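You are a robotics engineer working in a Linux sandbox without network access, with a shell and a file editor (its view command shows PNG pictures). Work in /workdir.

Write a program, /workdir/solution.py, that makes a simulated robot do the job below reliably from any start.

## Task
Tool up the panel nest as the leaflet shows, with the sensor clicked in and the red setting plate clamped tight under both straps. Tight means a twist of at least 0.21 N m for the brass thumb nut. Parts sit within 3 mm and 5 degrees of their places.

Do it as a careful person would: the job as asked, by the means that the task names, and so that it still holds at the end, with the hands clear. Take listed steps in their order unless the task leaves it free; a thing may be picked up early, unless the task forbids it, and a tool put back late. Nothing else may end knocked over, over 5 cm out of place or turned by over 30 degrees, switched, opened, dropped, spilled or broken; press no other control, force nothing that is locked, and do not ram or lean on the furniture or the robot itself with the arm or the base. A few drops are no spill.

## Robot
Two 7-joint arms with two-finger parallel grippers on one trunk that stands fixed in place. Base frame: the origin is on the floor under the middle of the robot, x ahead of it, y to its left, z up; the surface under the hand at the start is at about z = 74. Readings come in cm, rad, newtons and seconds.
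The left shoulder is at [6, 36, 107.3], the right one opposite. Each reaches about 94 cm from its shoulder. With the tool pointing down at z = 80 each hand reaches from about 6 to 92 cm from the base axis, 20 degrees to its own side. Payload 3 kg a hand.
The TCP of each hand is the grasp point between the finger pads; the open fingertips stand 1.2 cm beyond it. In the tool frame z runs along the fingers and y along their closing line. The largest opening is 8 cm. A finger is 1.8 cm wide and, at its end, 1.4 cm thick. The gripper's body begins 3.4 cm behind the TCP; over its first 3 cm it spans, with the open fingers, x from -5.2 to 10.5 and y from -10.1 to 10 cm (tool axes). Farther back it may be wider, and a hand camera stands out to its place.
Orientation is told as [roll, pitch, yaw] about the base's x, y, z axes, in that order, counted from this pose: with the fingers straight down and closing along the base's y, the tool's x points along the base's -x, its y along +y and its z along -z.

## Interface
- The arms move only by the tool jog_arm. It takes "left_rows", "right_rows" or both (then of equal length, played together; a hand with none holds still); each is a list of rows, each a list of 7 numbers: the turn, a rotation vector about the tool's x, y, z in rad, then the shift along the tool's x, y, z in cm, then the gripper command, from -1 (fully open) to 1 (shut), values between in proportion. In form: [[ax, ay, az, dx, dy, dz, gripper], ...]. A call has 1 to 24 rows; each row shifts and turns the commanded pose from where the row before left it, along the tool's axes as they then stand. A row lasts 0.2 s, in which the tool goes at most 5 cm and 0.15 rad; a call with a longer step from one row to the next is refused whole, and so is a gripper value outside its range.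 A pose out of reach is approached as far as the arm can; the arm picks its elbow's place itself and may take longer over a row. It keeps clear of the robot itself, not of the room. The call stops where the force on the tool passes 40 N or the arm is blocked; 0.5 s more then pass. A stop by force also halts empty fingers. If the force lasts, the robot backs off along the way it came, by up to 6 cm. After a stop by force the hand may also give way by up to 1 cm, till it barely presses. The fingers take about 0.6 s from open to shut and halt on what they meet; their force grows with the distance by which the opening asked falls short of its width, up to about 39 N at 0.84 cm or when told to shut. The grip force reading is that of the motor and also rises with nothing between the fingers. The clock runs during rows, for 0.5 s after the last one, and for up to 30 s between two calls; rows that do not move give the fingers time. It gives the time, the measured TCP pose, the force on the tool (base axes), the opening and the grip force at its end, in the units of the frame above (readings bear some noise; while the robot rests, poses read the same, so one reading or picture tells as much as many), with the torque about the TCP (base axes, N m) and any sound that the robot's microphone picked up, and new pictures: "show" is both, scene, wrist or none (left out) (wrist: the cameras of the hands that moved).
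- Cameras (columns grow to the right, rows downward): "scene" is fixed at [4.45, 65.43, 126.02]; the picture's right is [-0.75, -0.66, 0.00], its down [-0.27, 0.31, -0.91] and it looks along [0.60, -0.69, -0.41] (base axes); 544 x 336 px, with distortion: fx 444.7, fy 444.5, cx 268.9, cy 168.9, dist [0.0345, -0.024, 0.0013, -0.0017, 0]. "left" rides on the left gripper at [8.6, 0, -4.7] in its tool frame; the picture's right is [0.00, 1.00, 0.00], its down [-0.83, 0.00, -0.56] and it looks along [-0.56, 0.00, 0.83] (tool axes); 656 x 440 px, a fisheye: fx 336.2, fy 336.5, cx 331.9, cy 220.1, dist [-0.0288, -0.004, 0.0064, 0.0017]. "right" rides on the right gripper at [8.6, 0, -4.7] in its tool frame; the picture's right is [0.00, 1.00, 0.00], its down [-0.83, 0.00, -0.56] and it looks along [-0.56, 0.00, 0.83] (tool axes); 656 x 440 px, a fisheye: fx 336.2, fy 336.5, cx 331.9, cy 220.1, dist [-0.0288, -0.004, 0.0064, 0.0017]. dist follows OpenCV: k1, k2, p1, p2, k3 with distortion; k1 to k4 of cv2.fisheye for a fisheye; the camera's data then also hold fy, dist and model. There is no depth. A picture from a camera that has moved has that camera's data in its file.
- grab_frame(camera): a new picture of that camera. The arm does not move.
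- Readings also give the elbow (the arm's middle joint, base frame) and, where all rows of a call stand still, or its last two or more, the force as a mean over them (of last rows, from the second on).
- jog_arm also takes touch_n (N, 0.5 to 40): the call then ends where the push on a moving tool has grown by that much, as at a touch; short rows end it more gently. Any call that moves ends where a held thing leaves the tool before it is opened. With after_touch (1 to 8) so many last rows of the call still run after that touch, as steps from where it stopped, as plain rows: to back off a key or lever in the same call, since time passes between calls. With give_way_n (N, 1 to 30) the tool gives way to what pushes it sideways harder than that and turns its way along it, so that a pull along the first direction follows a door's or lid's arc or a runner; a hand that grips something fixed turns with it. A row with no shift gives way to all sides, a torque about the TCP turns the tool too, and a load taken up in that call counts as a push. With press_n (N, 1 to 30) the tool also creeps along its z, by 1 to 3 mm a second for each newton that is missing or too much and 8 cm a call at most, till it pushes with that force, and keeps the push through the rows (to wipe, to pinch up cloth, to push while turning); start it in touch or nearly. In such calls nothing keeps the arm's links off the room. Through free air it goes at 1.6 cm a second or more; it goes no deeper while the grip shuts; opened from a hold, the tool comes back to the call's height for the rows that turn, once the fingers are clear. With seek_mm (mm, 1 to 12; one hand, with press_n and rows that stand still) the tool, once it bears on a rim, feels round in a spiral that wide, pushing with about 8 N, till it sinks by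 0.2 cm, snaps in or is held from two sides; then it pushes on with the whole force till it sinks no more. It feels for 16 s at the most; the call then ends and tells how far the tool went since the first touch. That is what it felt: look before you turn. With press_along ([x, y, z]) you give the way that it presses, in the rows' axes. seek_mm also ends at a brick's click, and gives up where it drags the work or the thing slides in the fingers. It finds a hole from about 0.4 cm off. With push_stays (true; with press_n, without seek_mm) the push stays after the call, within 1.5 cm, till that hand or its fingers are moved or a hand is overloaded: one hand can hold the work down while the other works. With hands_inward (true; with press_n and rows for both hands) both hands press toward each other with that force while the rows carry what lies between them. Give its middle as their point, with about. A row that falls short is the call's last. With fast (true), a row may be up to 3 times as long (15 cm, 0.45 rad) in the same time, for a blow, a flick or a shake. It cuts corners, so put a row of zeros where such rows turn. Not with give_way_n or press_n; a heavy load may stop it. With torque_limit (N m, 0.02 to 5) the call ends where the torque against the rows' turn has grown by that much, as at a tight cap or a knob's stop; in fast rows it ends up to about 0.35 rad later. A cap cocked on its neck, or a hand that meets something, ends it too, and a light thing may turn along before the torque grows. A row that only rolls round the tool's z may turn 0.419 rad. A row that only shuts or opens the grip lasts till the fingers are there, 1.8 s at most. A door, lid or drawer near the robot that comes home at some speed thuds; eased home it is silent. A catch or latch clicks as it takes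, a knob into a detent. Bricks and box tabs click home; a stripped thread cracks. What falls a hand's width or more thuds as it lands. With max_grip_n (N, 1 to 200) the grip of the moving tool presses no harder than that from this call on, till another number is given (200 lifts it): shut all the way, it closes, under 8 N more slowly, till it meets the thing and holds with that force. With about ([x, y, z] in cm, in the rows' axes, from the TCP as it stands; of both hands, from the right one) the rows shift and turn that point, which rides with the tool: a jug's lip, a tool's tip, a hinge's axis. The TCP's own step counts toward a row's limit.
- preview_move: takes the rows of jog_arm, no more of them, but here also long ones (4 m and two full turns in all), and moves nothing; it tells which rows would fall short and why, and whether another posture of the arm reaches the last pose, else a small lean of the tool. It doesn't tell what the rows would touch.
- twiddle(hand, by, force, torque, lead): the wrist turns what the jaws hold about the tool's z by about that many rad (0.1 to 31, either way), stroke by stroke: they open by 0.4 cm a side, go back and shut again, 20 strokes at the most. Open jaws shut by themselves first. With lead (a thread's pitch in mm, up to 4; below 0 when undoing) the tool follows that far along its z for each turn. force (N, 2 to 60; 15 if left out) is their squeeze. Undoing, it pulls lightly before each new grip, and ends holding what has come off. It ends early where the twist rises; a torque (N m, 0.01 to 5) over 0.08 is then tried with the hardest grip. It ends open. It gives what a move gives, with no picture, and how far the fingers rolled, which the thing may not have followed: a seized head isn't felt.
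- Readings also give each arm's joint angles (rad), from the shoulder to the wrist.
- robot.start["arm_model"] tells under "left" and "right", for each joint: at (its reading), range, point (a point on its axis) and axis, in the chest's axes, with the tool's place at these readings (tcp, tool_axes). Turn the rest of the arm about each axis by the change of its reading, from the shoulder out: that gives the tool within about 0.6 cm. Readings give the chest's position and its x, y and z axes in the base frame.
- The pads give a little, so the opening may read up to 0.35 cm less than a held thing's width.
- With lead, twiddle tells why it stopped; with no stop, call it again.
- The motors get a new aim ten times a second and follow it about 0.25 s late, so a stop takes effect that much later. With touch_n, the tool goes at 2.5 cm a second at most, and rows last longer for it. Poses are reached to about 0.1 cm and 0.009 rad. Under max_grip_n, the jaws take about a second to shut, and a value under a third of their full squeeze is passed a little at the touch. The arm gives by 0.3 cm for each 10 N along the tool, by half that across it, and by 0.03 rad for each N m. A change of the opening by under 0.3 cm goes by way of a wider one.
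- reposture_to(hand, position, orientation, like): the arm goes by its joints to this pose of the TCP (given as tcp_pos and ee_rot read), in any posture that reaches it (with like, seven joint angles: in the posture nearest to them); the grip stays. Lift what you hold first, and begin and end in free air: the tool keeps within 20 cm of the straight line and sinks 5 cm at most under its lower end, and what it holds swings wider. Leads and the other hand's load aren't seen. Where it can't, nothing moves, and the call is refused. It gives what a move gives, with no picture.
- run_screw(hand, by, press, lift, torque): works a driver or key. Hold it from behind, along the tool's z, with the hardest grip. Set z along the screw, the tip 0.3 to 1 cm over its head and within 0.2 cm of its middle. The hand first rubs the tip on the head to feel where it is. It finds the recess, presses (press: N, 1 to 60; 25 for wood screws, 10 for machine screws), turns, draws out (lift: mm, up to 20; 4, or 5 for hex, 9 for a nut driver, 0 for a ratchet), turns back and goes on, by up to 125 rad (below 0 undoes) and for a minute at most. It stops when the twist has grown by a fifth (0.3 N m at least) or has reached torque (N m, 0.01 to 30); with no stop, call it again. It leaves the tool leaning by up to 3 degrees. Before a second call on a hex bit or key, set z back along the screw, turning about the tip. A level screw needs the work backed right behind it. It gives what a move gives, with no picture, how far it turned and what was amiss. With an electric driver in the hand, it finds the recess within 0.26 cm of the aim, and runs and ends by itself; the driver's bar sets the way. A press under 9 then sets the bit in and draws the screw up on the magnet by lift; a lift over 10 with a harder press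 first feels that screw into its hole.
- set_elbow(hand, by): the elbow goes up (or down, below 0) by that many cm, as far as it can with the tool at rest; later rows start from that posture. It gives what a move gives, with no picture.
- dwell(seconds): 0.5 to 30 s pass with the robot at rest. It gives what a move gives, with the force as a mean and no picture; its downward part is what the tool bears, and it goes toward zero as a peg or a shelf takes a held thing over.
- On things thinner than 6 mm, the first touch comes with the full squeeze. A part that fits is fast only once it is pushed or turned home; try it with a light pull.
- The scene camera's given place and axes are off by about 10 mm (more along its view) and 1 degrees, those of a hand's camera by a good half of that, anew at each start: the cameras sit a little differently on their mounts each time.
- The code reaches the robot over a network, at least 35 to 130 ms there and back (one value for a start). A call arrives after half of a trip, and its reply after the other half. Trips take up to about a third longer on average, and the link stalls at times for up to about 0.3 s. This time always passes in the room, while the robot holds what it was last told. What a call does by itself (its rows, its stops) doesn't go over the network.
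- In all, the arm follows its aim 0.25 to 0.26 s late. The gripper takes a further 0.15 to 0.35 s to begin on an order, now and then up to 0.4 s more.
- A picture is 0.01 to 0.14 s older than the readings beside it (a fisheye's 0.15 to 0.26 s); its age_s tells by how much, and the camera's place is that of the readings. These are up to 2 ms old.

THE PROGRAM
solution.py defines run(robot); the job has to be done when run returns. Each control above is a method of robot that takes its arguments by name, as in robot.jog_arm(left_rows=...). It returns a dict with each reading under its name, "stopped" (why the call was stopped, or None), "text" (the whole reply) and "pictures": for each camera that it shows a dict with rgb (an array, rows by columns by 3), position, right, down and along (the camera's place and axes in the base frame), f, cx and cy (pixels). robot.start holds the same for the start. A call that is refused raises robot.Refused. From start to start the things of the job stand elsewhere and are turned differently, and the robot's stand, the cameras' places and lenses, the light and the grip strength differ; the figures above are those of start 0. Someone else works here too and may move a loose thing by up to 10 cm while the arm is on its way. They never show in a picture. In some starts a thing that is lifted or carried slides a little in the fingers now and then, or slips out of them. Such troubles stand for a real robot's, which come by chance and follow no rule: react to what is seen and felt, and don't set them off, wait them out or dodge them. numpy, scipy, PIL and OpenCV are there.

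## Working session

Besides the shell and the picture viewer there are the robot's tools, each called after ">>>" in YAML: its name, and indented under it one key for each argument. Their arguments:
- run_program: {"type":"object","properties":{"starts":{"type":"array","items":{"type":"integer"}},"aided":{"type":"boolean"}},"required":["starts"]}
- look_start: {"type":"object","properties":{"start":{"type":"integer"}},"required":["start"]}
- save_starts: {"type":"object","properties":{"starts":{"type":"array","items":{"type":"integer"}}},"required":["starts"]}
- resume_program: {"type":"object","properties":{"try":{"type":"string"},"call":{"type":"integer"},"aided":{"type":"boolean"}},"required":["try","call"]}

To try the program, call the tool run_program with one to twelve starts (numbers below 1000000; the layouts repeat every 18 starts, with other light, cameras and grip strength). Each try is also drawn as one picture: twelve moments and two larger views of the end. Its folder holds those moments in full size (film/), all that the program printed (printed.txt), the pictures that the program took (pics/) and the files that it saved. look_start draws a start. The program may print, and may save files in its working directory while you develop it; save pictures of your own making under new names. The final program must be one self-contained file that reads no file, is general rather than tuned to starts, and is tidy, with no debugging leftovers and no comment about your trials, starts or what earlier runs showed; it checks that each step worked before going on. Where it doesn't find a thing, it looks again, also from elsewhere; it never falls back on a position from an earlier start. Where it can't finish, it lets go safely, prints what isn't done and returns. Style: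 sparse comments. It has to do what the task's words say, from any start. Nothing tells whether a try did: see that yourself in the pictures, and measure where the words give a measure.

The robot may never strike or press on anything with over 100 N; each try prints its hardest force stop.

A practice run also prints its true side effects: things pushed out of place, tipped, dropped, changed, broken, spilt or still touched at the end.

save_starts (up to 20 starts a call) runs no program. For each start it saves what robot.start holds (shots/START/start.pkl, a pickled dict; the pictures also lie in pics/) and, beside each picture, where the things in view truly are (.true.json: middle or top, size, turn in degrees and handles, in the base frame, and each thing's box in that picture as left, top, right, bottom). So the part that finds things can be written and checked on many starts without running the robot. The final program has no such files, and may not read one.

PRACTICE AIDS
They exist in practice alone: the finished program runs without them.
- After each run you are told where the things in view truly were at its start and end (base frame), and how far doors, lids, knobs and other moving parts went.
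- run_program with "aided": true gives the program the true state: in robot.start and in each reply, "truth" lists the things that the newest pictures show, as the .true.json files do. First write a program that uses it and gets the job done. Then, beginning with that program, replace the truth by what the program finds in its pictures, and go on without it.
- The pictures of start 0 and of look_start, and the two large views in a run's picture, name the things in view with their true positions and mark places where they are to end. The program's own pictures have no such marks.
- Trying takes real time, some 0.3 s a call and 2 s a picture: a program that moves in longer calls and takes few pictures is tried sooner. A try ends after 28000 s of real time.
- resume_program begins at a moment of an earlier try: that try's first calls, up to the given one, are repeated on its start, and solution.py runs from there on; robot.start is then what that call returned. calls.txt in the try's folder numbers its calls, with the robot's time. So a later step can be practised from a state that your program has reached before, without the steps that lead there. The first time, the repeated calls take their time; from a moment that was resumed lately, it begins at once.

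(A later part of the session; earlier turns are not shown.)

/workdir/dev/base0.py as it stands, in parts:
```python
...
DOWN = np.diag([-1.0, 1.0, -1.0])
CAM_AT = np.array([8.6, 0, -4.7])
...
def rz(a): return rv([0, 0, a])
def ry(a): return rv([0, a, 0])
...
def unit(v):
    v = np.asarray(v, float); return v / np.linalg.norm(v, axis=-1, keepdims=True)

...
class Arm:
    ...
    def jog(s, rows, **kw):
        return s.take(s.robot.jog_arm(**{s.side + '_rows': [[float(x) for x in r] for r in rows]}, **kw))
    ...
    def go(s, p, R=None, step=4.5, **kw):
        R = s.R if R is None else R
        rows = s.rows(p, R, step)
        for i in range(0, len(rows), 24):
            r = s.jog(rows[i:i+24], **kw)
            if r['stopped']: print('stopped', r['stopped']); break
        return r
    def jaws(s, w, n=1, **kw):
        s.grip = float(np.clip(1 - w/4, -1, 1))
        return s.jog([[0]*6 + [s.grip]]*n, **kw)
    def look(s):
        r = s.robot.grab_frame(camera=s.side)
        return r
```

>>> run_program:
  starts: [0]
  aided: true

```text
start 0: the program ran to its end; ended at 22 s after 15 calls; force stops 0; side effects: none; picture: runs/003_start0/film.png
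truly, at the start (base frame, cm): lifter shoe middle [56.4, 22.0, 75.2], turned 165.0 degrees; corner locator middle [66.3, 16.2, 75.4], turned -98.0 degrees; lifter shoe middle [53.2, 16.9, 75.2], turned 135.0 degrees; corner locator middle [59.7, 9.9, 75.4], turned 85.0 degrees; lifter shoe middle [49.8, -3.2, 75.2], turned 96.0 degrees; corner locator middle [88.9, 22.6, 75.4], turned 1.0 degrees; lifter shoe middle [81.1, 7.6, 75.2], turned -16.0 degrees; corner locator middle [52.1, 2.0, 75.4], turned 167.0 degrees; setting plate middle [74.4, -35.2, 75.7], turned -6.0 degrees; clamp riser middle [64.3, -27.8, 75.1], turned -135.0 degrees; strap clamp middle [51.4, -15.2, 74.5], turned -16.0 degrees; clamp riser middle [77.3, -6.8, 75.1], turned 163.0 degrees; strap clamp middle [60.5, -44.4, 74.5], turned 13.0 degrees; gloss sensor middle [75.1, 40.3, 75.0], turned -154.0 degrees; brass thumb nut middle [78.8, -21.2, 74.9], turned 123.0 degrees; brass thumb nut middle [78.3, -44.5, 74.9], turned -71.0 degrees
truly, at the end (base frame, cm): lifter shoe middle [56.4, 22.0, 75.2], turned 165.0 degrees; corner locator middle [66.3, 16.2, 75.4], turned -98.0 degrees; lifter shoe middle [53.2, 16.9, 75.2], turned 135.0 degrees; corner locator middle [59.7, 9.9, 75.4], turned 85.0 degrees; lifter shoe middle [49.8, -3.2, 75.2], turned 96.0 degrees; corner locator middle [88.9, 22.6, 75.4], turned 1.0 degrees; lifter shoe middle [81.1, 7.6, 75.2], turned -16.0 degrees; corner locator middle [52.1, 2.0, 75.4], turned 167.0 degrees; setting plate middle [74.4, -35.2, 75.7], turned -6.0 degrees; clamp riser middle [64.3, -27.8, 75.1], turned -135.0 degrees; strap clamp middle [51.4, -15.2, 74.5], turned -16.0 degrees; clamp riser middle [77.3, -6.8, 75.1], turned 163.0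 degrees; strap clamp middle [60.5, -44.4, 74.5], turned 13.0 degrees; gloss sensor middle [75.1, 40.3, 75.0], turned -154.0 degrees; brass thumb nut middle [78.8, -21.2, 74.9], turned 123.0 degrees; brass thumb nut middle [78.3, -44.5, 74.9], turned -71.0 degrees
ne, 'text': 'left hand would fall short: row 1, 2, 3 (row 1: the arm is stretched; short by 0.6 cm and 0.0 rad; no clear posture reaches the last pose from here)', 'left hand would fall short': 'row 1, 2, 3 (row 1: the arm is stretched; short by 0.6 cm and 0.0 rad; no clear posture reaches the last pose from here)', 'truth': [{'name': 'lifter shoe', 'centre': [56.4, 22.0, 75.2], 'size': [1.7, 1.7, 2.3], 'yaw': 165.0, 'tilt': 0, 'foot_top_z': [74.0, 76.3]}, {'name': 'corner locator', 'centre': [66.3, 16.2, 75.4], 'size': [3.0, 3.0, 3.0], 'yaw': -98.0, 'tilt': 28, 'foot_top_z': [73.1, 77.8]}, {'name': 'lifter shoe', 'centre': [53.2, 16.9, 75.2], 'size': [1.7, 1.7, 2.3], 'yaw': 135.0, 'tilt': 0, 'foot_top_z': [74.0, 76.3]}, {'name': 'corner locator', 'centre': [59.7, 9.9, 75.4], 'size': [3.0, 3.0, 3.0], 'yaw': 85.0, 'tilt': 28, 'foot_top_z': [73.1, 77.8]}, {'name': 'lifter shoe', 'centre': [49.8, -3.2, 75.2], 'size': [1.7, 1.7, 2.3], 'yaw': 96.0, 'tilt': 0, 'foot_top_z': [74.0, 76.3]}, {'name': 'corner locator', 'centre': [88.9, 22.6, 75.4], 'size': [3.0, 3.0, 3.0], 'yaw': 1.0, 'tilt': 28, 'foot_top_z': [73.1, 77.8]}, {'name': 'lifter shoe', 'centre': [81.1, 7.6, 75.2], 'size': [1.7, 1.7, 2.3], 'yaw': -16.0, 'tilt': 0, 'foot_top_z': [74.0, 76.3]}, {'name': 'corner locator', 'centre': [52.1, 2.0, 75.4], 'size': [3.0, 3.0, 3.0], 'yaw': 167.0, 'tilt': 28, 'foot_top_z': [73.1, 77.8]}, {'name': 'setting plate', 'centre': [74.4, -35.2, 75.7], 'size': [12.0, 9.0, 3.3], 'yaw': -6.0, 'tilt': 0, 'foot_top_z': [74.0, 77.3]},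 {'name': 'clamp riser', 'centre': [64.3, -27.8, 75.1], 'size': [2.0, 2.0, 2.1], 'yaw': -135.0, 'tilt': 0, 'foot_top_z': [74.0, 76.1]}, {'name': 'strap clamp', 'centre': [51.4, -15.2, 74.5], 'size': [6.0, 2.0, 1.0], 'yaw': -16.0, 'tilt': 0, 'foot_top_z': [74.0, 75.0]}, {'name': 'clamp riser', 'centre': [77.3, -6.8, 75.1], 'size': [2.0, 2.0, 2.1], 'yaw': 163.0, 'tilt': 0, 'foot_top_z': [74.0, 76.1]}, {'name': 'strap clamp', 'centre': [60.5, -44.4, 74.5], 'size': [6.0, 2.0, 1.0], 'yaw': 13.0, 'tilt': 0, 'foot_top_z': [74.0, 75.0]}, {'name': 'gloss sensor', 'centre': [75.1, 40.3, 75.0], 'size': [1.6, 1.6, 2.0], 'yaw': -154.0, 'tilt': 0, 'foot_top_z': [74.0, 76.0]}, {'name': 'brass thumb nut', 'centre': [78.8, -21.2, 74.9], 'size': [2.8, 2.8, 1.8], 'yaw': 123.0, 'tilt': 0, 'foot_top_z': [74.0, 75.8]}, {'name': 'brass thumb nut', 'centre': [78.3, -44.5, 74.9], 'size': [2.8, 2.8, 1.8], 'yaw': -71.0, 'tilt': 0, 'foot_top_z': [74.0, 75.8]}], 'pictures': {}}
```

```bash
cd /workdir/runs/003_start0; ls . pics film; cut -c1-700 printed.txt; cat calls.txt | cut -c1-200
```

```text
.:
calls.txt
film
film.png
pics
printed.txt
solution.py

film:
00_0s.png
01_0s.png
02_6s.png
03_6s.png
04_6s.png
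05_12s.png
06_12s.png
07_18s.png
08_18s.png
09_18s.png
10_22s.png
11_22s.png

pics:
000_left.json
000_left.png
000_right.json
000_right.png
000_scene.json
000_scene.png
002_left.json
002_left.png
003_left.json
003_left.png
005_left.json
005_left.png
006_left.json
006_left.png
007_left.json
007_left.png
009_left.json
009_left.png
010_left.json
010_left.png
012_left.json
012_left.png
014_left.json
014_left.png
016_left.json
016_left.png
017_left.json
017_left.png
[70, -5, 103] [ 70.03  -4.81 102.99] [-0.002 -0.001 -0.001]
[77, 6, 102] [ 76.99   5.86 102.09] [-0.004  0.    -0.004]
[77, -6, 102] [ 77.04  -5.93 101.98] [0.006 0.002 0.005]
[77, -18, 102] [ 76.92 -12.55 101.92] [ 0.002 -0.002  0.001]
[73, -18, 92] [ 72.93 -18.07  91.93] [ 0.003 -0.     0.001]
[73, -6, 92] [72.94 -5.82 91.97] [-0.005 -0.     0.   ]
[73, 6, 92] [73.02  5.98 92.03] [-0.003  0.002  0.001]
time_s: 14.1
left_tcp_pos: [73.02, 5.98, 92.03]
left_ee_rot: [-0.003, -0.398, 0.002]
left_force: [0.2, -0.7, 0.1]
left_moment: [0.04, -0.04, -0.02]
left_opening: 8.01
left_gripper_force: 0.0
left_joint angles: [0.532, 0.597, -0.113, 1.738, -0.234, 0.459, 0.642]
left_elbow: [27.55, 24.46, 128.69]
right_tcp_pos: [45.07, -50.01, 106.06]
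right_ee_rot: [0.0, 0.0, 0.0]
right_force: [0.5, -0.1, -0.2]
right_moment: [0.01, -0.03, 0.02]
right_opening: 8.0
right_gripper_force: 0.0
right_joint angles: [-0.166, -0.396, -0.169, 2.506, -0.075, 1.028, -0.283]
right_elbow: [1.02, -36.48, 139.36]
left joints allow a turn about the tool's z of: [4.712, -2.094]
chest position: [0.01, -0.03, 107.3]
chest axes: [[1.0, 0.0, 0.0], [0.0, 1.0, 0.0002], [0.0, -0.0002, 1.0]]
{'stopped': None, 'time_s': 14.1, 'left_tcp_pos': [73.02, 5.98, 92.03], 'left_ee_rot': [-0.003, -0.398, 0.002], 'left_force': [0.2, -0.7, 0.1], 'left_moment': [0.04, -0.04, -0.02], 'left_opening': 8.01, 'left_gripper_force': 0.0, 'left_joint angles': [0.532, 0.597, -0.113, 1.738, -0.234, 0.459, 0.642], 'left_elbow': [27.55, 24.46, 128.69], 'right_tcp_pos': [45.07, -50.01, 106.06], 'right_ee_rot': [0.0, 0.0, 0.0], 'right_force': [0.5, -0.1, -0.2], 'right_moment': [0.01, -0.03, 0.02], 'right_opening': 8.0, 'right_gripper_force': 0.0, 'right_joint angles': [-0.166, -0.396, -0.169, 2.506, -0.075, 1.028, -0.283], 'right_elbow': [1.02, -36.48, 139.36], "left joints allow a turn about the tool's z 
[70, -5, 88] [67.22 -2.08 90.98] [-0.002 -0.147  0.003] [0.461 1.258 0.117 0.431 0.113 1.845 0.531]
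[70, -5, 83] [67.24 -2.11 90.87] [-0.002 -0.147  0.003] [0.461 1.267 0.115 0.419 0.113 1.848 0.531]
taken dict_keys(['stopped', 'text', 'taken', 'truth', 'pictures'])
{'stopped': None, 'text': 'left hand would fall short: row 1, 2, 3 (row 1: the arm is stretched; short by 0.6 cm and 0.0 rad; no clear posture reaches the last pose from here)', 'left hand would fall short': 'row 1, 2, 3 (row 1: the arm is stretched; short by 0.6 cm and 0.0 rad; no clear posture reaches the last pose from here)', 'truth': [{'name': 'lifter shoe', 'centre': [56.4, 22.0, 75.2], 'size': [1.7, 1.7, 2.3], 'yaw': 165.0, 'tilt': 0, 'foot_top_z': [74.0, 76.3]}, {'name': 'corner locator', 'centre': [66.3, 16.2, 75.4], 'size': [3.0, 3.0, 3.0], 'yaw': -98.0, 'tilt': 28, 'foot_top_z': [73.1, 77.8]}, {'name': 'lifter shoe', 'centre': [53.2, 16.9, 75.2], 'size': [1.7, 1.7, 2.3], 'yaw': 13
1 2.3 s jog_arm
2 5.0 s jog_arm
3 6.1 s jog_arm
4 7.3 s jog_arm
5 9.6 s jog_arm
6 11.6 s jog_arm
7 12.9 s jog_arm
8 14.1 s jog_arm
9 15.5 s jog_arm
10 17.6 s jog_arm
11 18.4 s jog_arm
12 19.2 s jog_arm
13 21.4 s jog_arm
14 21.5 s grab_frame
15 21.6 s preview_move
```

```bash
cd /workdir; cat > dev/mont.py <<'E'
import sys,cv2,numpy as np
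# mont.py out cols scale rot files...
out,cols,sc,rot=sys.argv[1],int(sys.argv[2]),float(sys.argv[3]),int(sys.argv[4])
ims=[]
for f in sys.argv[5:]:
    crop=None
    if ':' in f: f,c=f.split(':'); crop=list(map(int,c.split(',')))
    im=cv2.imread(f)
    if crop: im=im[crop[1]:crop[3],crop[0]:crop[2]]
    if rot: im=im[::-1,::-1]
    im=cv2.resize(im,None,fx=sc,fy=sc,interpolation=cv2.INTER_CUBIC if sc>1 else cv2.INTER_AREA)
    cv2.putText(im,f.split('/')[-1][:-4],(3,14),0,0.5,(0,255,255),1)
    ims.append(im)
h=max(i.shape[0] for i in ims); w=max(i.shape[1] for i in ims)
ims=[cv2.copyMakeBorder(i,0,h-i.shape[0],0,w-i.shape[1],0) for i in ims]
while len(ims)%cols: ims.append(np.zeros_like(ims[0]))
cv2.imwrite(out,np.vstack([np.hstack(ims[i:i+cols]) for i in range(0,len(ims),cols)]))
E
P=runs/003_start0/pics; python3 dev/mont.py pics/a.png 2 1.4 1 $P/003_left.png $P/005_left.png $P/007_left.png $P/010_left.png
```

```text
(no output)
```

View /workdir/pics/a.png

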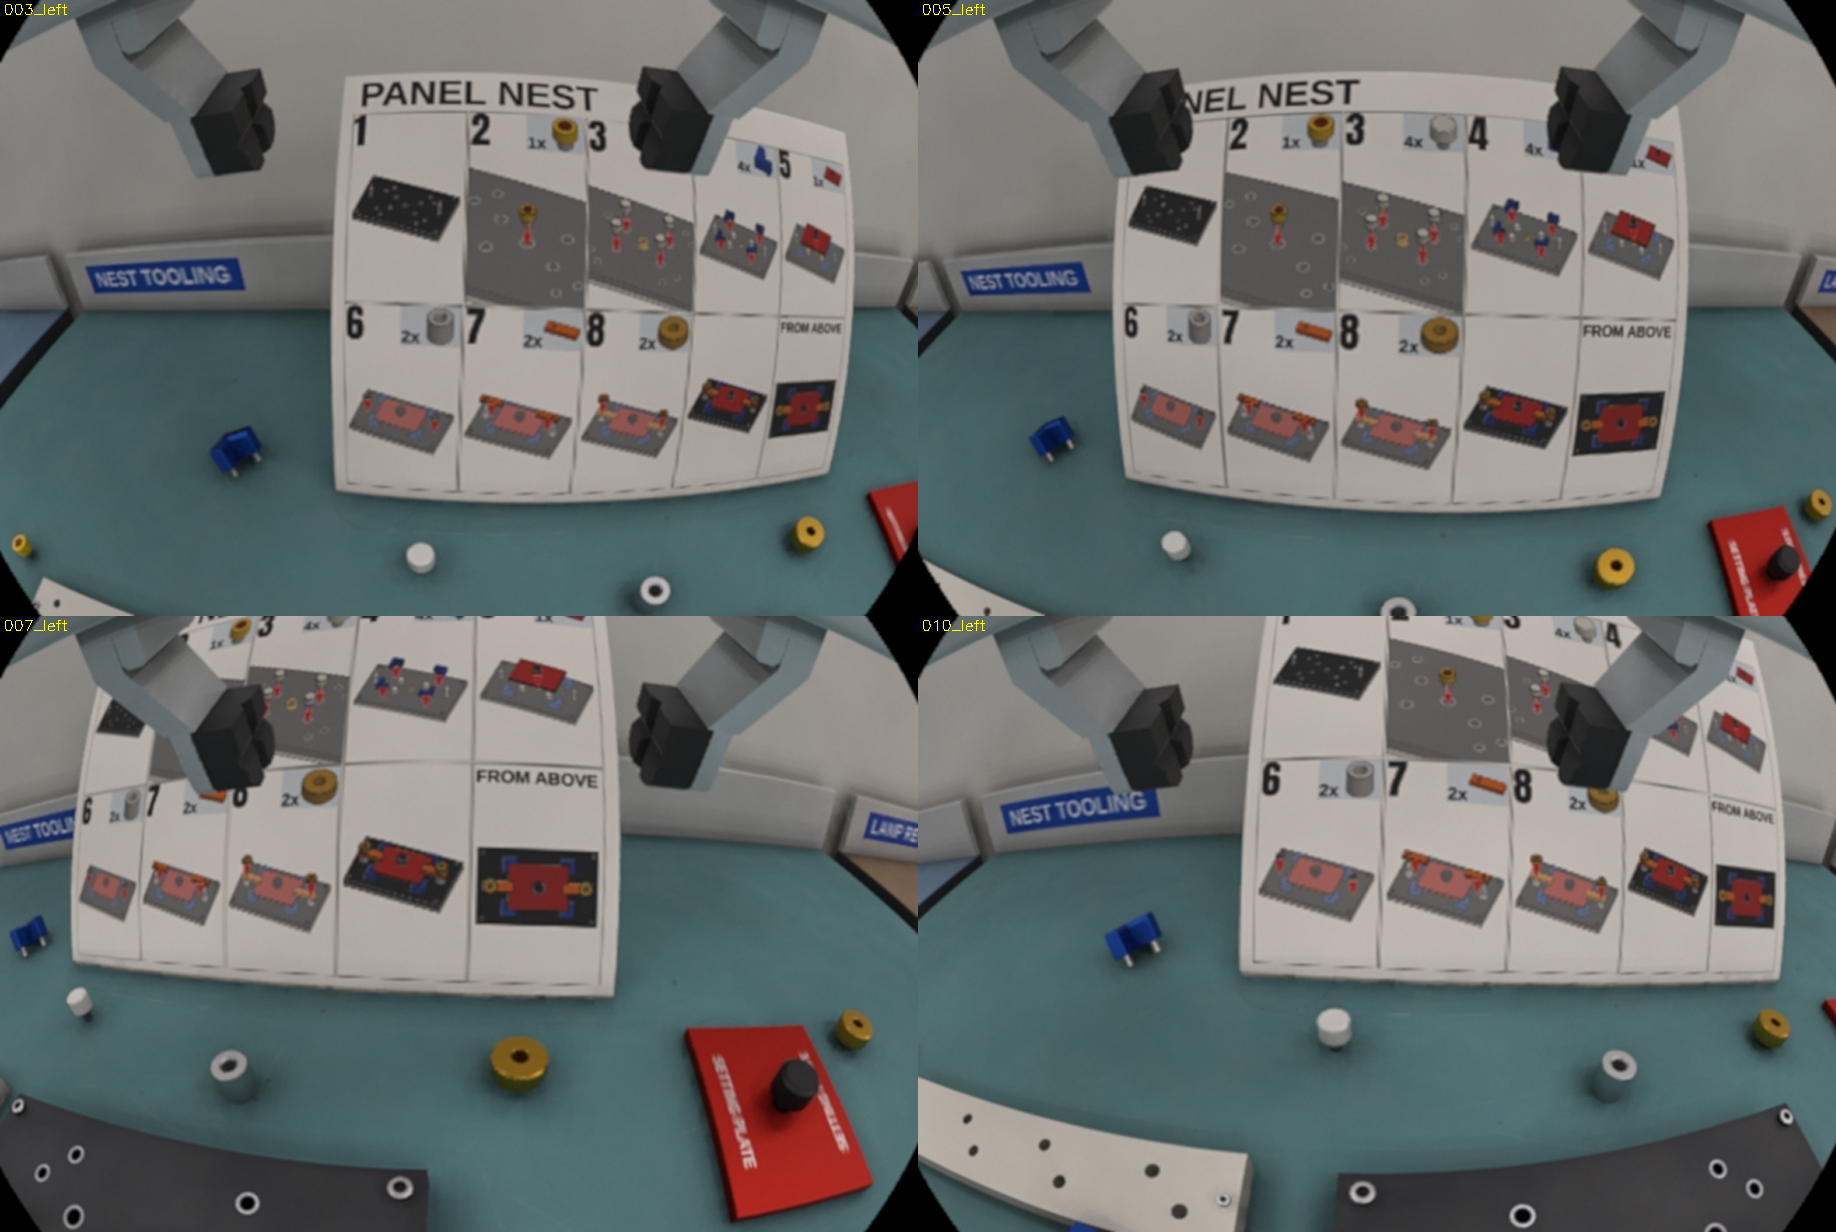

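```bash
cd /workdir; cat > dev/e2.py <<'E'
CAM_DIR = unit([-0.562, 0, 0.827])
def aim(A, target, dist, yaw=0, pitch=0, off=0.0):
    R = rz(yaw) @ ry(pitch) @ DOWN
    p = np.asarray(target, float) - R @ (CAM_AT + dist * (ry(off) @ CAM_DIR))
    A.go(p, R); A.go(p, R)
    r = A.look()
    shots.append(dict(pic=r['pictures'][A.side], p=A.p, R=A.R, q=A.q, side=A.side))
    print(len(shots)-1, target, p, A.p - p, A.q)
shots = []
def run(robot):
    L = Arm(robot, 'left'); Rr = Arm(robot, 'right')
    L.go([50, 30, 106])
    # leaflet close-ups
    for y in (-21, -13, -4, 4):
        aim(Rr, [89.5, y, 80], 15.5, 0, -0.2)
    Rr.go([70,-10,100], DOWN)
    for yaw, pitch in ((0, 0), (0, 0.2), (1.57, 0.3), (-1.57, 0.3)):
        aim(Rr, [64.5, -5, 75.5], 22, yaw, pitch)
    aim(Rr, [64.5, -14, 77.5], 15, 0, -0.3)
    for t in ([64.3, -27.8, 75.1], [78.8, -21.2, 74.9], [60.5, -44.4, 74.5], [74.4, -35.2, 77.7]):
        Rr.go(Rr.p + [0,0,6], DOWN)
        aim(Rr, t, 12.5, 0, 0.0)
        aim(Rr, t, 15, 0, -0.4)
    Rr.go([55,-20,100], DOWN)
    Rr.go([50,-40,106], DOWN)
    for t in ([52.1, 2.0, 75.4], [53.2, 16.9, 75.2], [75.1, 40.3, 75.0]):
        for yaw in (0, 1.57, -1.57):
            L.go(L.p + [0,0,4])
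            aim(L, t, 12.5, yaw, 0.0)
    L.go(L.p + [0,0,10])
    aim(L, [66, 23, 75], 22, 0, 0.1)
    pickle.dump(shots, open('shots.pkl', 'wb'))
E
cat dev/base0.py dev/e2.py > solution.py
```

```text
(no output)
```

>>> run_program:
  starts: [0]

```text
start 0: the program ran to its end; ended at 112 s after 99 calls; force stops 0; side effects: none; picture: runs/004_start0/film.png
truly, at the start (base frame, cm): lifter shoe middle [56.4, 22.0, 75.2], turned 165.0 degrees; corner locator middle [66.3, 16.2, 75.4], turned -98.0 degrees; lifter shoe middle [53.2, 16.9, 75.2], turned 135.0 degrees; corner locator middle [59.7, 9.9, 75.4], turned 85.0 degrees; lifter shoe middle [49.8, -3.2, 75.2], turned 96.0 degrees; corner locator middle [88.9, 22.6, 75.4], turned 1.0 degrees; lifter shoe middle [81.1, 7.6, 75.2], turned -16.0 degrees; corner locator middle [52.1, 2.0, 75.4], turned 167.0 degrees; setting plate middle [74.4, -35.2, 75.7], turned -6.0 degrees; clamp riser middle [64.3, -27.8, 75.1], turned -135.0 degrees; strap clamp middle [51.4, -15.2, 74.5], turned -16.0 degrees; clamp riser middle [77.3, -6.8, 75.1], turned 163.0 degrees; strap clamp middle [60.5, -44.4, 74.5], turned 13.0 degrees; gloss sensor middle [75.1, 40.3, 75.0], turned -154.0 degrees; brass thumb nut middle [78.8, -21.2, 74.9], turned 123.0 degrees; brass thumb nut middle [78.3, -44.5, 74.9], turned -71.0 degrees
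truly, at the end (base frame, cm): lifter shoe middle [56.4, 22.0, 75.2], turned 165.0 degrees; corner locator middle [66.3, 16.2, 75.4], turned -98.0 degrees; lifter shoe middle [53.2, 16.9, 75.2], turned 135.0 degrees; corner locator middle [59.7, 9.9, 75.4], turned 85.0 degrees; lifter shoe middle [49.8, -3.2, 75.2], turned 96.0 degrees; corner locator middle [88.9, 22.6, 75.4], turned 1.0 degrees; lifter shoe middle [81.1, 7.6, 75.2], turned -16.0 degrees; corner locator middle [52.1, 2.0, 75.4], turned 167.0 degrees; setting plate middle [74.4, -35.2, 75.7], turned -6.0 degrees; clamp riser middle [64.3, -27.8, 75.1], turned -135.0 degrees; strap clamp middle [51.4, -15.2, 74.5], turned -16.0 degrees; clamp riser middle [77.3, -6.8, 75.1], turned 163.0 degrees; strap clamp middle [60.5, -44.4, 74.5], turned 13.0 degrees; gloss sensor middle [75.1, 40.3, 75.0], turned -154.0 degrees; brass thumb nut middle [78.8, -21.2, 74.9], turned 123.0 degrees; brass thumb nut middle [78.3, -44.5, 74.9], turned -71.0 degrees
75.5] [64.5   -4.609 89.506] [0.01  0.039 0.084] [ 0.401  0.651  0.19   1.573 -0.414  1.134 -0.785]
7 [64.5, -5, 75.5] [64.5   -5.391 89.506] [-0.06  -0.079 -0.056] [ 0.559  0.508 -0.127  1.869  0.525  0.7    1.625]
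8 [64.5, -14, 77.5] [ 62.384 -14.     84.912] [-0.004 -0.05  -0.042] [ 0.545  0.45  -0.173  2.199 -0.176  0.232  0.565]
9 [64.3, -27.8, 75.1] [ 65.874 -27.8    80.739] [ 0.096 -0.1   -0.009] [ 0.195  0.572 -0.059  2.005  0.052  0.557  0.105]
10 [64.3, -27.8, 75.1] [ 61.455 -27.8    82.264] [ 0.005  0.04  -0.014] [ 0.328  0.447 -0.164  2.405  0.003 -0.093  0.185]
11 [78.8, -21.2, 74.9] [ 80.374 -21.2    80.539] [ 0.006  0.02  -0.019] [ 0.236  1.012 -0.059  1.183  0.063  0.951  0.166]
12 [78.8, -21.2, 74.9] [ 75.955 -21.2    82.064] [-0.005  0.08  -0.094] [ 0.363  0.745 -0.157  1.813  0.002  0.209  0.265]
13 [60.5, -44.4, 74.5] [ 62.074 -44.4    80.139] [ 0.086  0.    -0.039] [-0.04   0.513 -0.101  2.142  0.112  0.49  -0.22 ]
14 [60.5, -44.4, 74.5] [ 57.655 -44.4    81.664] [-0.085 -0.02  -0.054] [-0.443  0.417  0.305  2.517  0.26  -0.175 -0.452]
15 [74.4, -35.2, 77.7] [ 75.974 -35.2    83.339] [-0.014 -0.04   0.021] [ 0.113  0.763 -0.122  1.573  0.112  0.815 -0.056]
16 [74.4, -35.2, 77.7] [ 71.555 -35.2    84.864] [ 0.005  0.    -0.024] [ 0.103  0.55  -0.072  2.084  0.176  0.11  -0.119]
17 [52.1, 2.0, 75.4] [53.674  2.    81.039] [ 0.006 -0.01   0.011] [ 0.454  0.532  0.161  2.075 -0.157  0.543  0.726]
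18 [52.1, 2.0, 75.4] [52.101  3.574 81.039] [-0.011  0.056 -0.059] [ 0.86   0.496 -0.232  2.159  0.218  0.51   2.033]
19 [52.1, 2.0, 75.4] [52.101  0.426 81.039] [-0.011  0.074 -0.059] [ 0.41   0.536  0.237  2.086 -0.232  0.548 -0.757]
20 [53.2, 16.9, 75.2] [54.774 16.9   80.839] [ 0.026  0.03  -0.039] [ 0.475  0.41  -0.093  2.304  0.079  0.429  0.319]
21 [53.2, 16.9, 75.2] [53.201 18.474 80.839] [-0.041  0.026  0.011] [ 0.737  0.394 -0.339  2.37   0.323  0.412  1.691]
22 [53.2, 16.9, 75.2] [53.201 15.326 80.839] [ 0.019 -0.076  0.001] [ 0.232  0.4    0.164  2.332 -0.164  0.421 -1.033]
23 [75.1, 40.3, 75.0] [76.674 40.3   80.639] [-0.044  0.    -0.049] [ 0.066  0.84  -0.154  1.518  0.157  0.796 -0.148]
24 [75.1, 40.3, 75.0] [75.101 41.874 80.639] [ 0.079 -0.004  0.021] [ 0.284  0.859 -0.44   1.573  0.454  0.82   1.227]
25 [75.1, 40.3, 75.0] [75.101 38.726 80.639] [-0.111  0.044 -0.109] [-0.152  0.792  0.129  1.602 -0.134  0.764 -1.532]
26 [66, 23, 75] [63.601 23.    88.805] [-0.031 -0.1   -0.045] [ 0.248  0.412 -0.031  1.99   0.047  0.834  0.188]
```

```bash
cd /workdir; ls runs/004_start0; cat > dev/sm.py <<'E'
import sys,cv2,numpy as np,pickle
# sm.py pkl cols scale idx[:crop]...
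S=pickle.load(open(sys.argv[1],'rb')); cols,sc=int(sys.argv[2]),float(sys.argv[3])
ims=[]
for f in sys.argv[4:]:
    crop=None
    if ':' in f: f,c=f.split(':'); crop=list(map(int,c.split(',')))
    im=S[int(f)]['pic']['rgb'][...,::-1]
    if crop: im=im[crop[1]:crop[3],crop[0]:crop[2]]
    im=im[::-1,::-1]
    im=cv2.resize(im,None,fx=sc,fy=sc,interpolation=cv2.INTER_CUBIC if sc>1 else cv2.INTER_AREA)
    cv2.putText(im,f,(3,14),0,0.5,(0,255,255),1)
    ims.append(im)
h=max(i.shape[0] for i in ims); w=max(i.shape[1] for i in ims)
ims=[cv2.copyMakeBorder(i,0,h-i.shape[0],0,w-i.shape[1],0) for i in ims]
while len(ims)%cols: ims.append(np.zeros_like(ims[0]))
cv2.imwrite('/workdir/pics/a.png',np.vstack([np.hstack(ims[i:i+cols]) for i in range(0,len(ims),cols)]))
E
python3 dev/sm.py runs/004_start0/shots.pkl 2 2 0:130,60,530,340 1:130,60,530,340 5:130,60,530,340 8:130,60,530,340
```

```text
calls.txt
film
film.png
pics
printed.txt
shots.pkl
solution.py
```

View /workdir/pics/a.png

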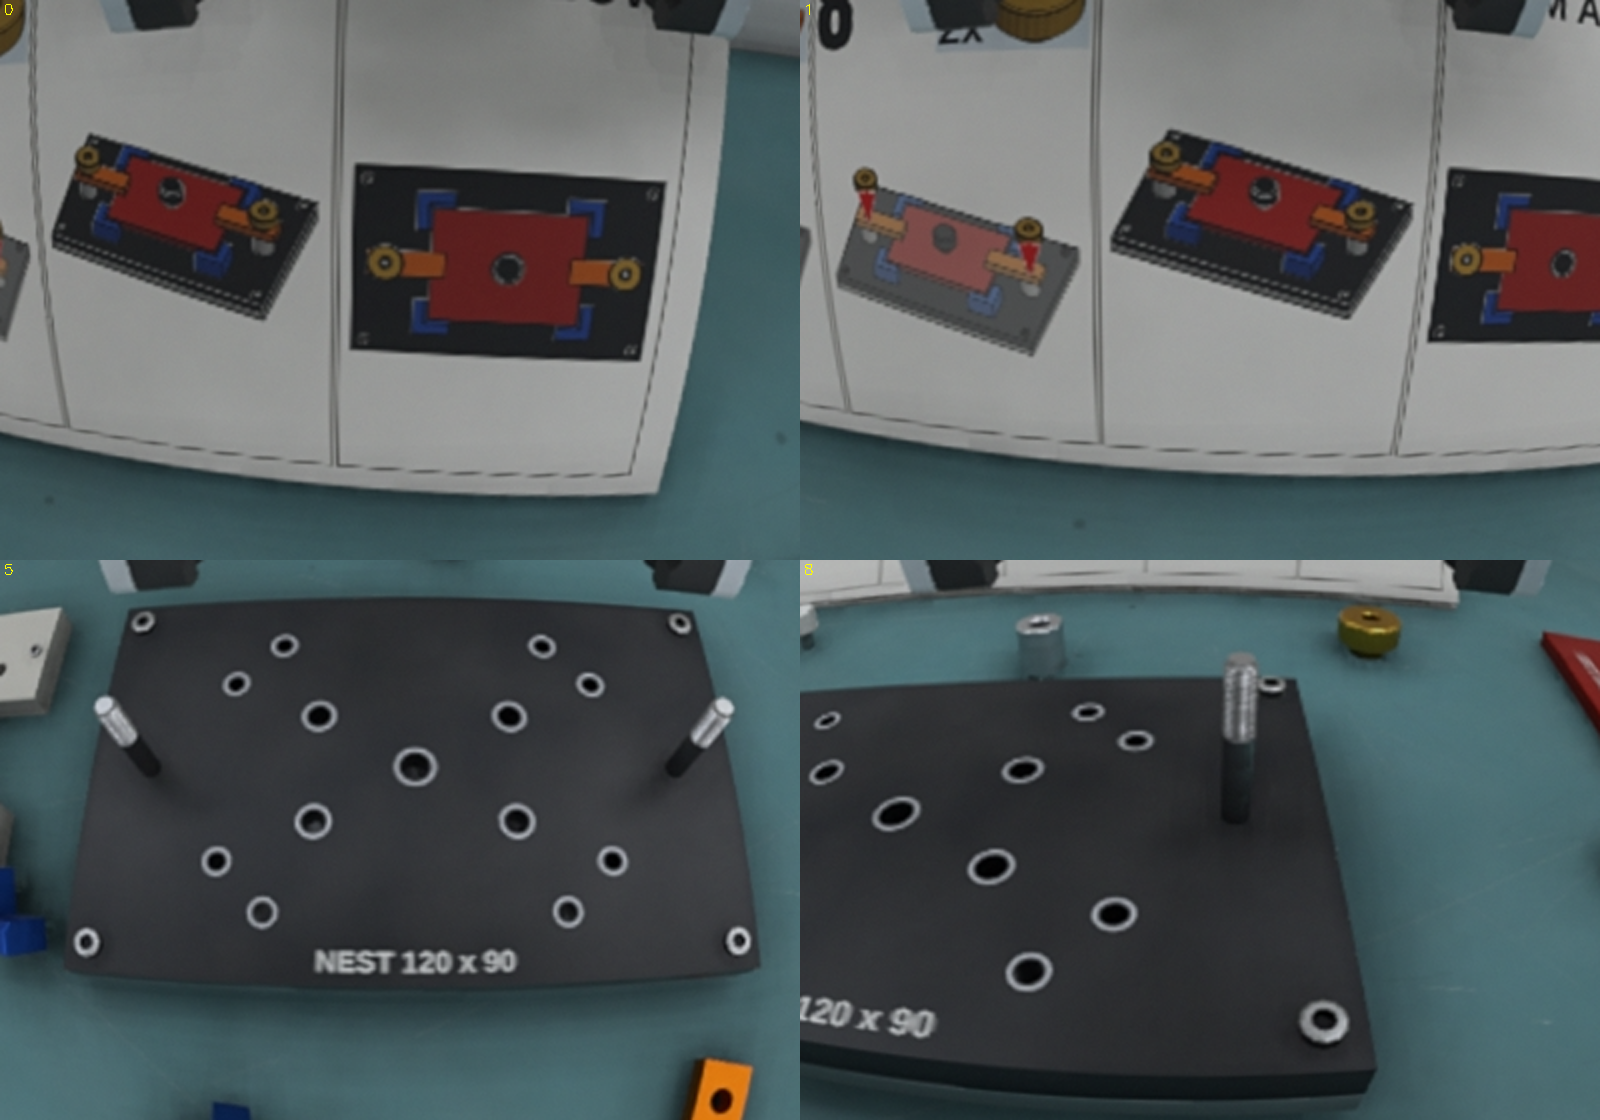

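```bash
cd /workdir; C=230,140,430,300; python3 dev/sm.py runs/004_start0/shots.pkl 4 2 9:$C 10:$C 11:$C 12:$C 13:$C 14:$C 16:$C 17:$C 18:$C 19:$C 20:$C 21:$C 23:$C 24:$C 2:230,240,430,400 3:230,240,430,400
```

```text
(no output)
```

View /workdir/pics/a.png

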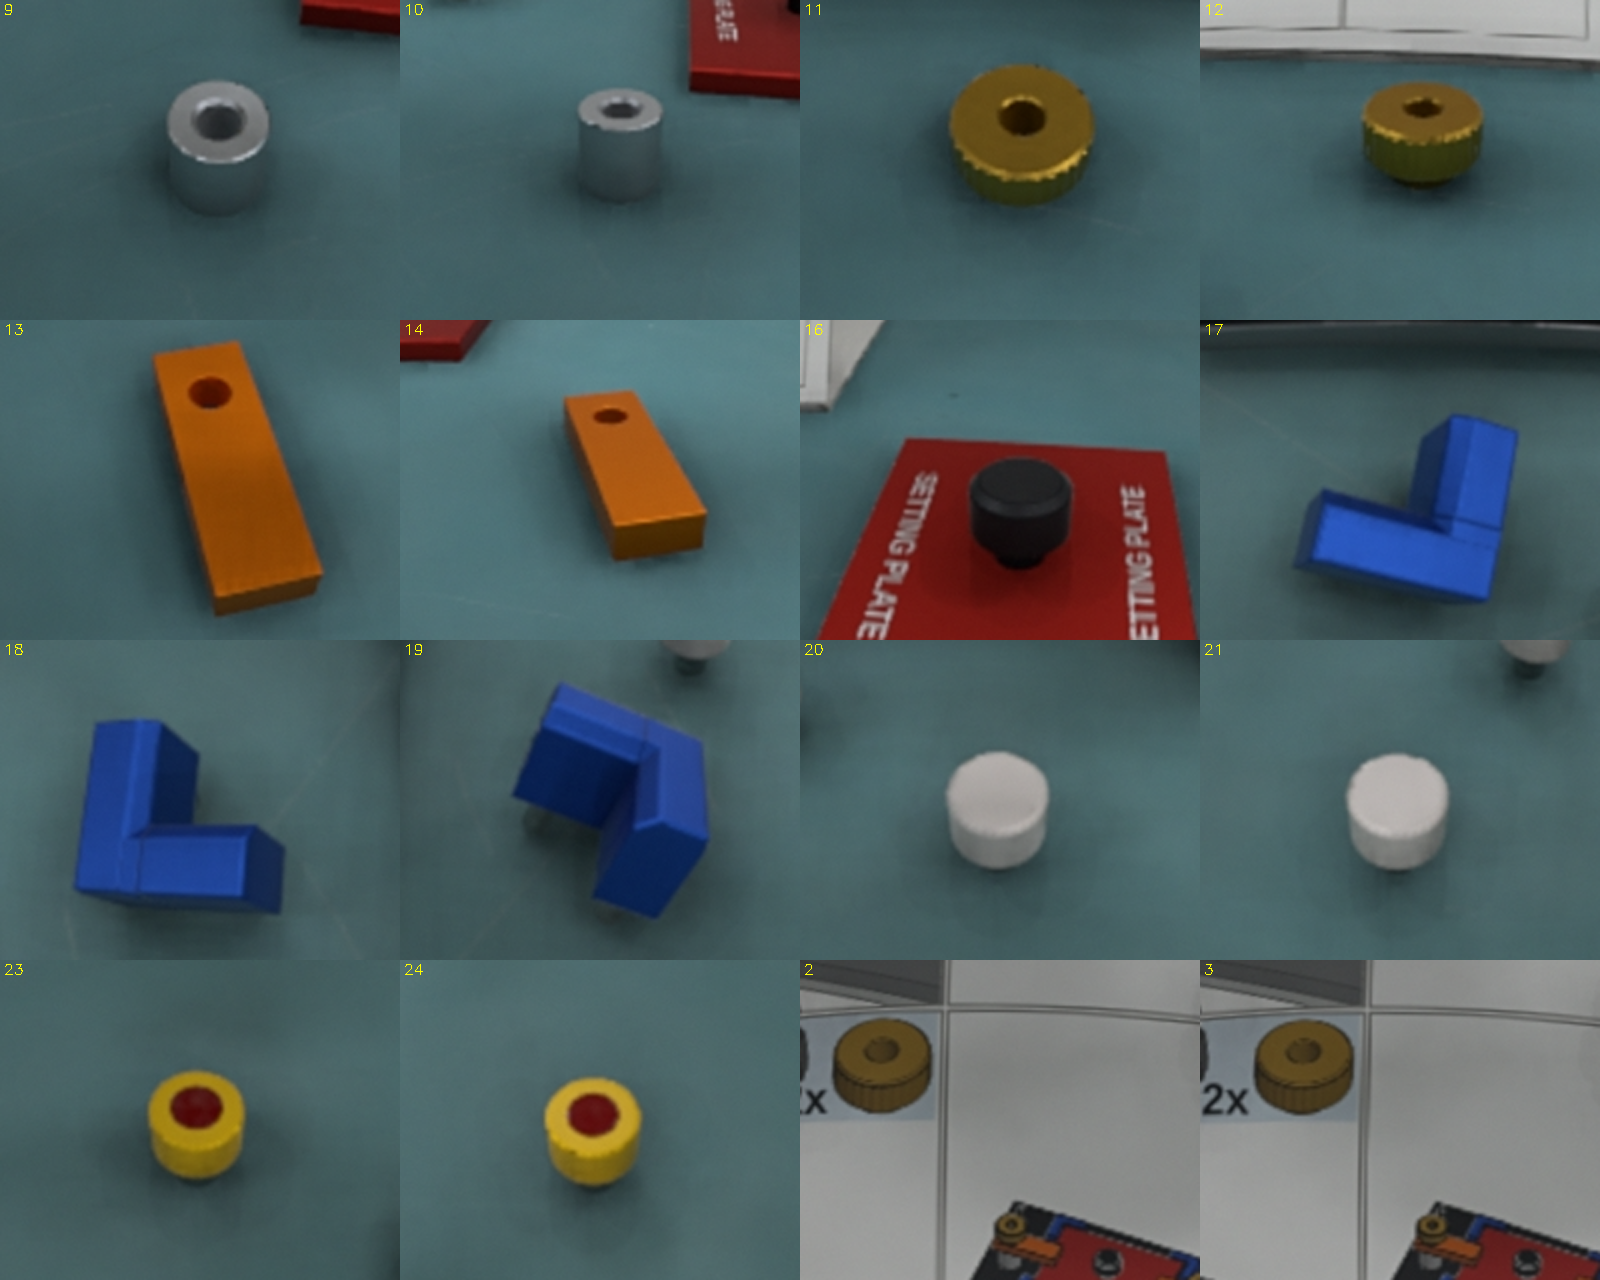

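```bash
cd /workdir; cat > dev/e3.py <<'E'
CAM_DIR = unit([-0.562, 0, 0.827])
def aim(A, target, dist, yaw=0, pitch=0, off=0.0, other=None):
    R = rz(yaw) @ ry(pitch) @ DOWN
    p = np.asarray(target, float) - R @ (CAM_AT + dist * (ry(off) @ CAM_DIR))
    A.go(p, R); A.jog([[0]*6+[A.grip]]*2)
    snap(A, other)
def snap(A, other=None):
    r = A.look()
    shots.append(dict(pic=r['pictures'][A.side], p=A.p, R=A.R, q=A.q, side=A.side, other=None if other is None else (other.p, other.R, other.open)))
shots = []
def run(robot):
    t0 = time.time()
    L = Arm(robot, 'left'); Rr = Arm(robot, 'right')
    L.go([50, 35, 106])
    p0 = Rr.p.copy()
    for rows in ([[0,0,0,0,4,0,-1]]*3, [[0]*6+[-1]], [[0]*6+[-1]], [[0]*6+[-1]]*5, [[0,0,0,0,0.05,0,-1]], [[0,0,0,0,0.05,0,-1]], [[0,0,0,0,-0.05,0,-1]], [[0,0,0,0,-0.05,0,-1]], [[0,0,0,0,-0.05,0,-1]], [[0,0,0,0,-0.05,0,-1]],[[0,0,0,0,0,4,-1]]*2, [[0]*6+[-1]], [[0]*6+[-1]], [[0,0,0,0,0,-.05,-1]], [[0,0,0,0,0,-.05,-1]], [[0,0,0,.05,0,0,-1]], [[0,0,0,.05,0,0,-1]],
                 [[0,0,0.14,4,0,0,-1]], [[0]*6+[-1]]):
        Rr.jog(rows); print(len(rows), rows[0], Rr.p - p0, Rr.last['right_ee_rot'], Rr.last['time_s'])
    for A, sg in ((Rr, 1), (L, -1)):
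        for yaw, pitch, d, off in ((0, 0, 22, 0), (0, 0.3, 20, 0.2), (-1.2, 0.2, 22, 0), (0, -0.3, 18, 0), (1.0, 0, 18, -0.3), (1.57, 0.3, 30, 0), (2.6, 0.3, 22, 0), (1.57, 0, 18, 0.3), (0, 0.1, 35, 0.3)):
            aim(A, [64.5, -5, 75.5], d, yaw*sg, pitch, off)
        A.go([50, -35*sg, 106], DOWN)
    for yaw, pitch in ((0, 0), (-1.57, 0.2), (-3.1, 0.3), (1.3, 0.2)):
        aim(L, [66, 23, 75], 24, yaw, pitch)
    aim(L, [92, 14, 82], 40, -1.57, -0.3)
    L.go([55, 25, 105], DOWN)
    for yaw, w in ((0, 8), (-1.5708, 8), (-1.5708, 2), (-3.1416, 2), (-0.8, 2)):
        L.go([55, 10, 105], rz(yaw) @ DOWN); L.jaws(w, 3)
        aim(Rr, [55, 10, 107.5], 32, 1.5708, -0.974, 0, L)
    for R in (rz(-1.5708) @ DOWN, rz(-1.5708) @ ry(-1.5708) @ DOWN):
        L.go([55, 10, 105], R); L.jaws(2, 3)
        aim(Rr, [55, 10, 105], 18, 1.5708, -0.974, 0, L)
    pickle.dump(shots, open('shots.pkl', 'wb'))
    print(time.time() - t0, len(shots))
E
cat dev/base0.py dev/e3.py > solution.py
```

```text
(no output)
```

>>> run_program:
  starts: [0]

```text
start 0: the program ran to its end; ended at 151 s after 127 calls; force stops 0; side effects: none; picture: runs/005_start0/film.png
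truly, at the start (base frame, cm): lifter shoe middle [56.4, 22.0, 75.2], turned 165.0 degrees; corner locator middle [66.3, 16.2, 75.4], turned -98.0 degrees; lifter shoe middle [53.2, 16.9, 75.2], turned 135.0 degrees; corner locator middle [59.7, 9.9, 75.4], turned 85.0 degrees; lifter shoe middle [49.8, -3.2, 75.2], turned 96.0 degrees; corner locator middle [88.9, 22.6, 75.4], turned 1.0 degrees; lifter shoe middle [81.1, 7.6, 75.2], turned -16.0 degrees; corner locator middle [52.1, 2.0, 75.4], turned 167.0 degrees; setting plate middle [74.4, -35.2, 75.7], turned -6.0 degrees; clamp riser middle [64.3, -27.8, 75.1], turned -135.0 degrees; strap clamp middle [51.4, -15.2, 74.5], turned -16.0 degrees; clamp riser middle [77.3, -6.8, 75.1], turned 163.0 degrees; strap clamp middle [60.5, -44.4, 74.5], turned 13.0 degrees; gloss sensor middle [75.1, 40.3, 75.0], turned -154.0 degrees; brass thumb nut middle [78.8, -21.2, 74.9], turned 123.0 degrees; brass thumb nut middle [78.3, -44.5, 74.9], turned -71.0 degrees
truly, at the end (base frame, cm): lifter shoe middle [56.4, 22.0, 75.2], turned 165.0 degrees; corner locator middle [66.3, 16.2, 75.4], turned -98.0 degrees; lifter shoe middle [53.2, 16.9, 75.2], turned 135.0 degrees; corner locator middle [59.7, 9.9, 75.4], turned 85.0 degrees; lifter shoe middle [49.8, -3.2, 75.2], turned 96.0 degrees; corner locator middle [88.9, 22.6, 75.4], turned 1.0 degrees; lifter shoe middle [81.1, 7.6, 75.2], turned -16.0 degrees; corner locator middle [52.1, 2.0, 75.4], turned 167.0 degrees; setting plate middle [74.4, -35.2, 75.7], turned -6.0 degrees; clamp riser middle [64.3, -27.8, 75.1], turned -135.0 degrees; strap clamp middle [51.4, -15.2, 74.5], turned -16.0 degrees; clamp riser middle [77.3, -6.8, 75.1], turned 163.0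 degrees; strap clamp middle [60.5, -44.4, 74.5], turned 13.0 degrees; gloss sensor middle [75.1, 40.3, 75.0], turned -154.0 degrees; brass thumb nut middle [78.8, -21.2, 74.9], turned 123.0 degrees; brass thumb nut middle [78.3, -44.5, 74.9], turned -71.0 degrees
3 [0, 0, 0, 0, 4, 0, -1] [ 0.06 12.05  0.02] [-0.003, 0.0, -0.002] 2.8
1 [0, 0, 0, 0, 0, 0, -1] [ 0.08 12.06  0.02] [0.0, 0.0, 0.0] 3.5
1 [0, 0, 0, 0, 0, 0, -1] [ 0.08 12.06  0.02] [0.0, 0.0, 0.0] 4.3
5 [0, 0, 0, 0, 0, 0, -1] [ 0.08 12.06  0.02] [0.0, 0.0, 0.0] 5.9
1 [0, 0, 0, 0, 0.05, 0, -1] [ 0.08 12.06  0.02] [0.0, 0.0, 0.0] 6.6
1 [0, 0, 0, 0, 0.05, 0, -1] [ 0.   12.15  0.01] [0.0, 0.0, 0.0] 7.4
1 [0, 0, 0, 0, -0.05, 0, -1] [ 0.   12.14  0.01] [0.0, 0.0, 0.0] 8.2
1 [0, 0, 0, 0, -0.05, 0, -1] [ 0.03 11.99  0.  ] [0.0, 0.0, 0.0] 9.0
1 [0, 0, 0, 0, -0.05, 0, -1] [ 0.03 11.99  0.  ] [0.0, 0.0, 0.0] 9.7
1 [0, 0, 0, 0, -0.05, 0, -1] [ 0.   11.88  0.03] [0.0, 0.0, 0.0] 10.5
2 [0, 0, 0, 0, 0, 4, -1] [ 0.04 11.79 -7.89] [0.0, 0.0, 0.0] 11.5
1 [0, 0, 0, 0, 0, 0, -1] [ 0.03 11.79 -7.94] [0.0, 0.0, 0.0] 12.2
1 [0, 0, 0, 0, 0, 0, -1] [ 0.03 11.79 -7.94] [0.0, 0.0, 0.0] 13.0
1 [0, 0, 0, 0, 0, -0.05, -1] [ 0.03 11.79 -7.94] [0.0, 0.0, 0.0] 13.8
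1 [0, 0, 0, 0, 0, -0.05, -1] [-0.04 11.89 -7.84] [0.0, 0.0, 0.0] 14.6
1 [0, 0, 0, 0.05, 0, 0, -1] [-0.04 11.88 -7.85] [0.0, 0.0, 0.0] 15.3
1 [0, 0, 0, 0.05, 0, 0, -1] [-0.04 11.88 -7.85] [0.0, 0.0, 0.0] 16.1
1 [0, 0, 0.14, 4, 0, 0, -1] [-4.04 11.86 -7.85] [0.002, -0.002, -0.14] 17.0
1 [0, 0, 0, 0, 0, 0, -1] [-4.04 11.88 -7.85] [0.002, -0.002, -0.14] 17.8
195.18751001358032 30
```

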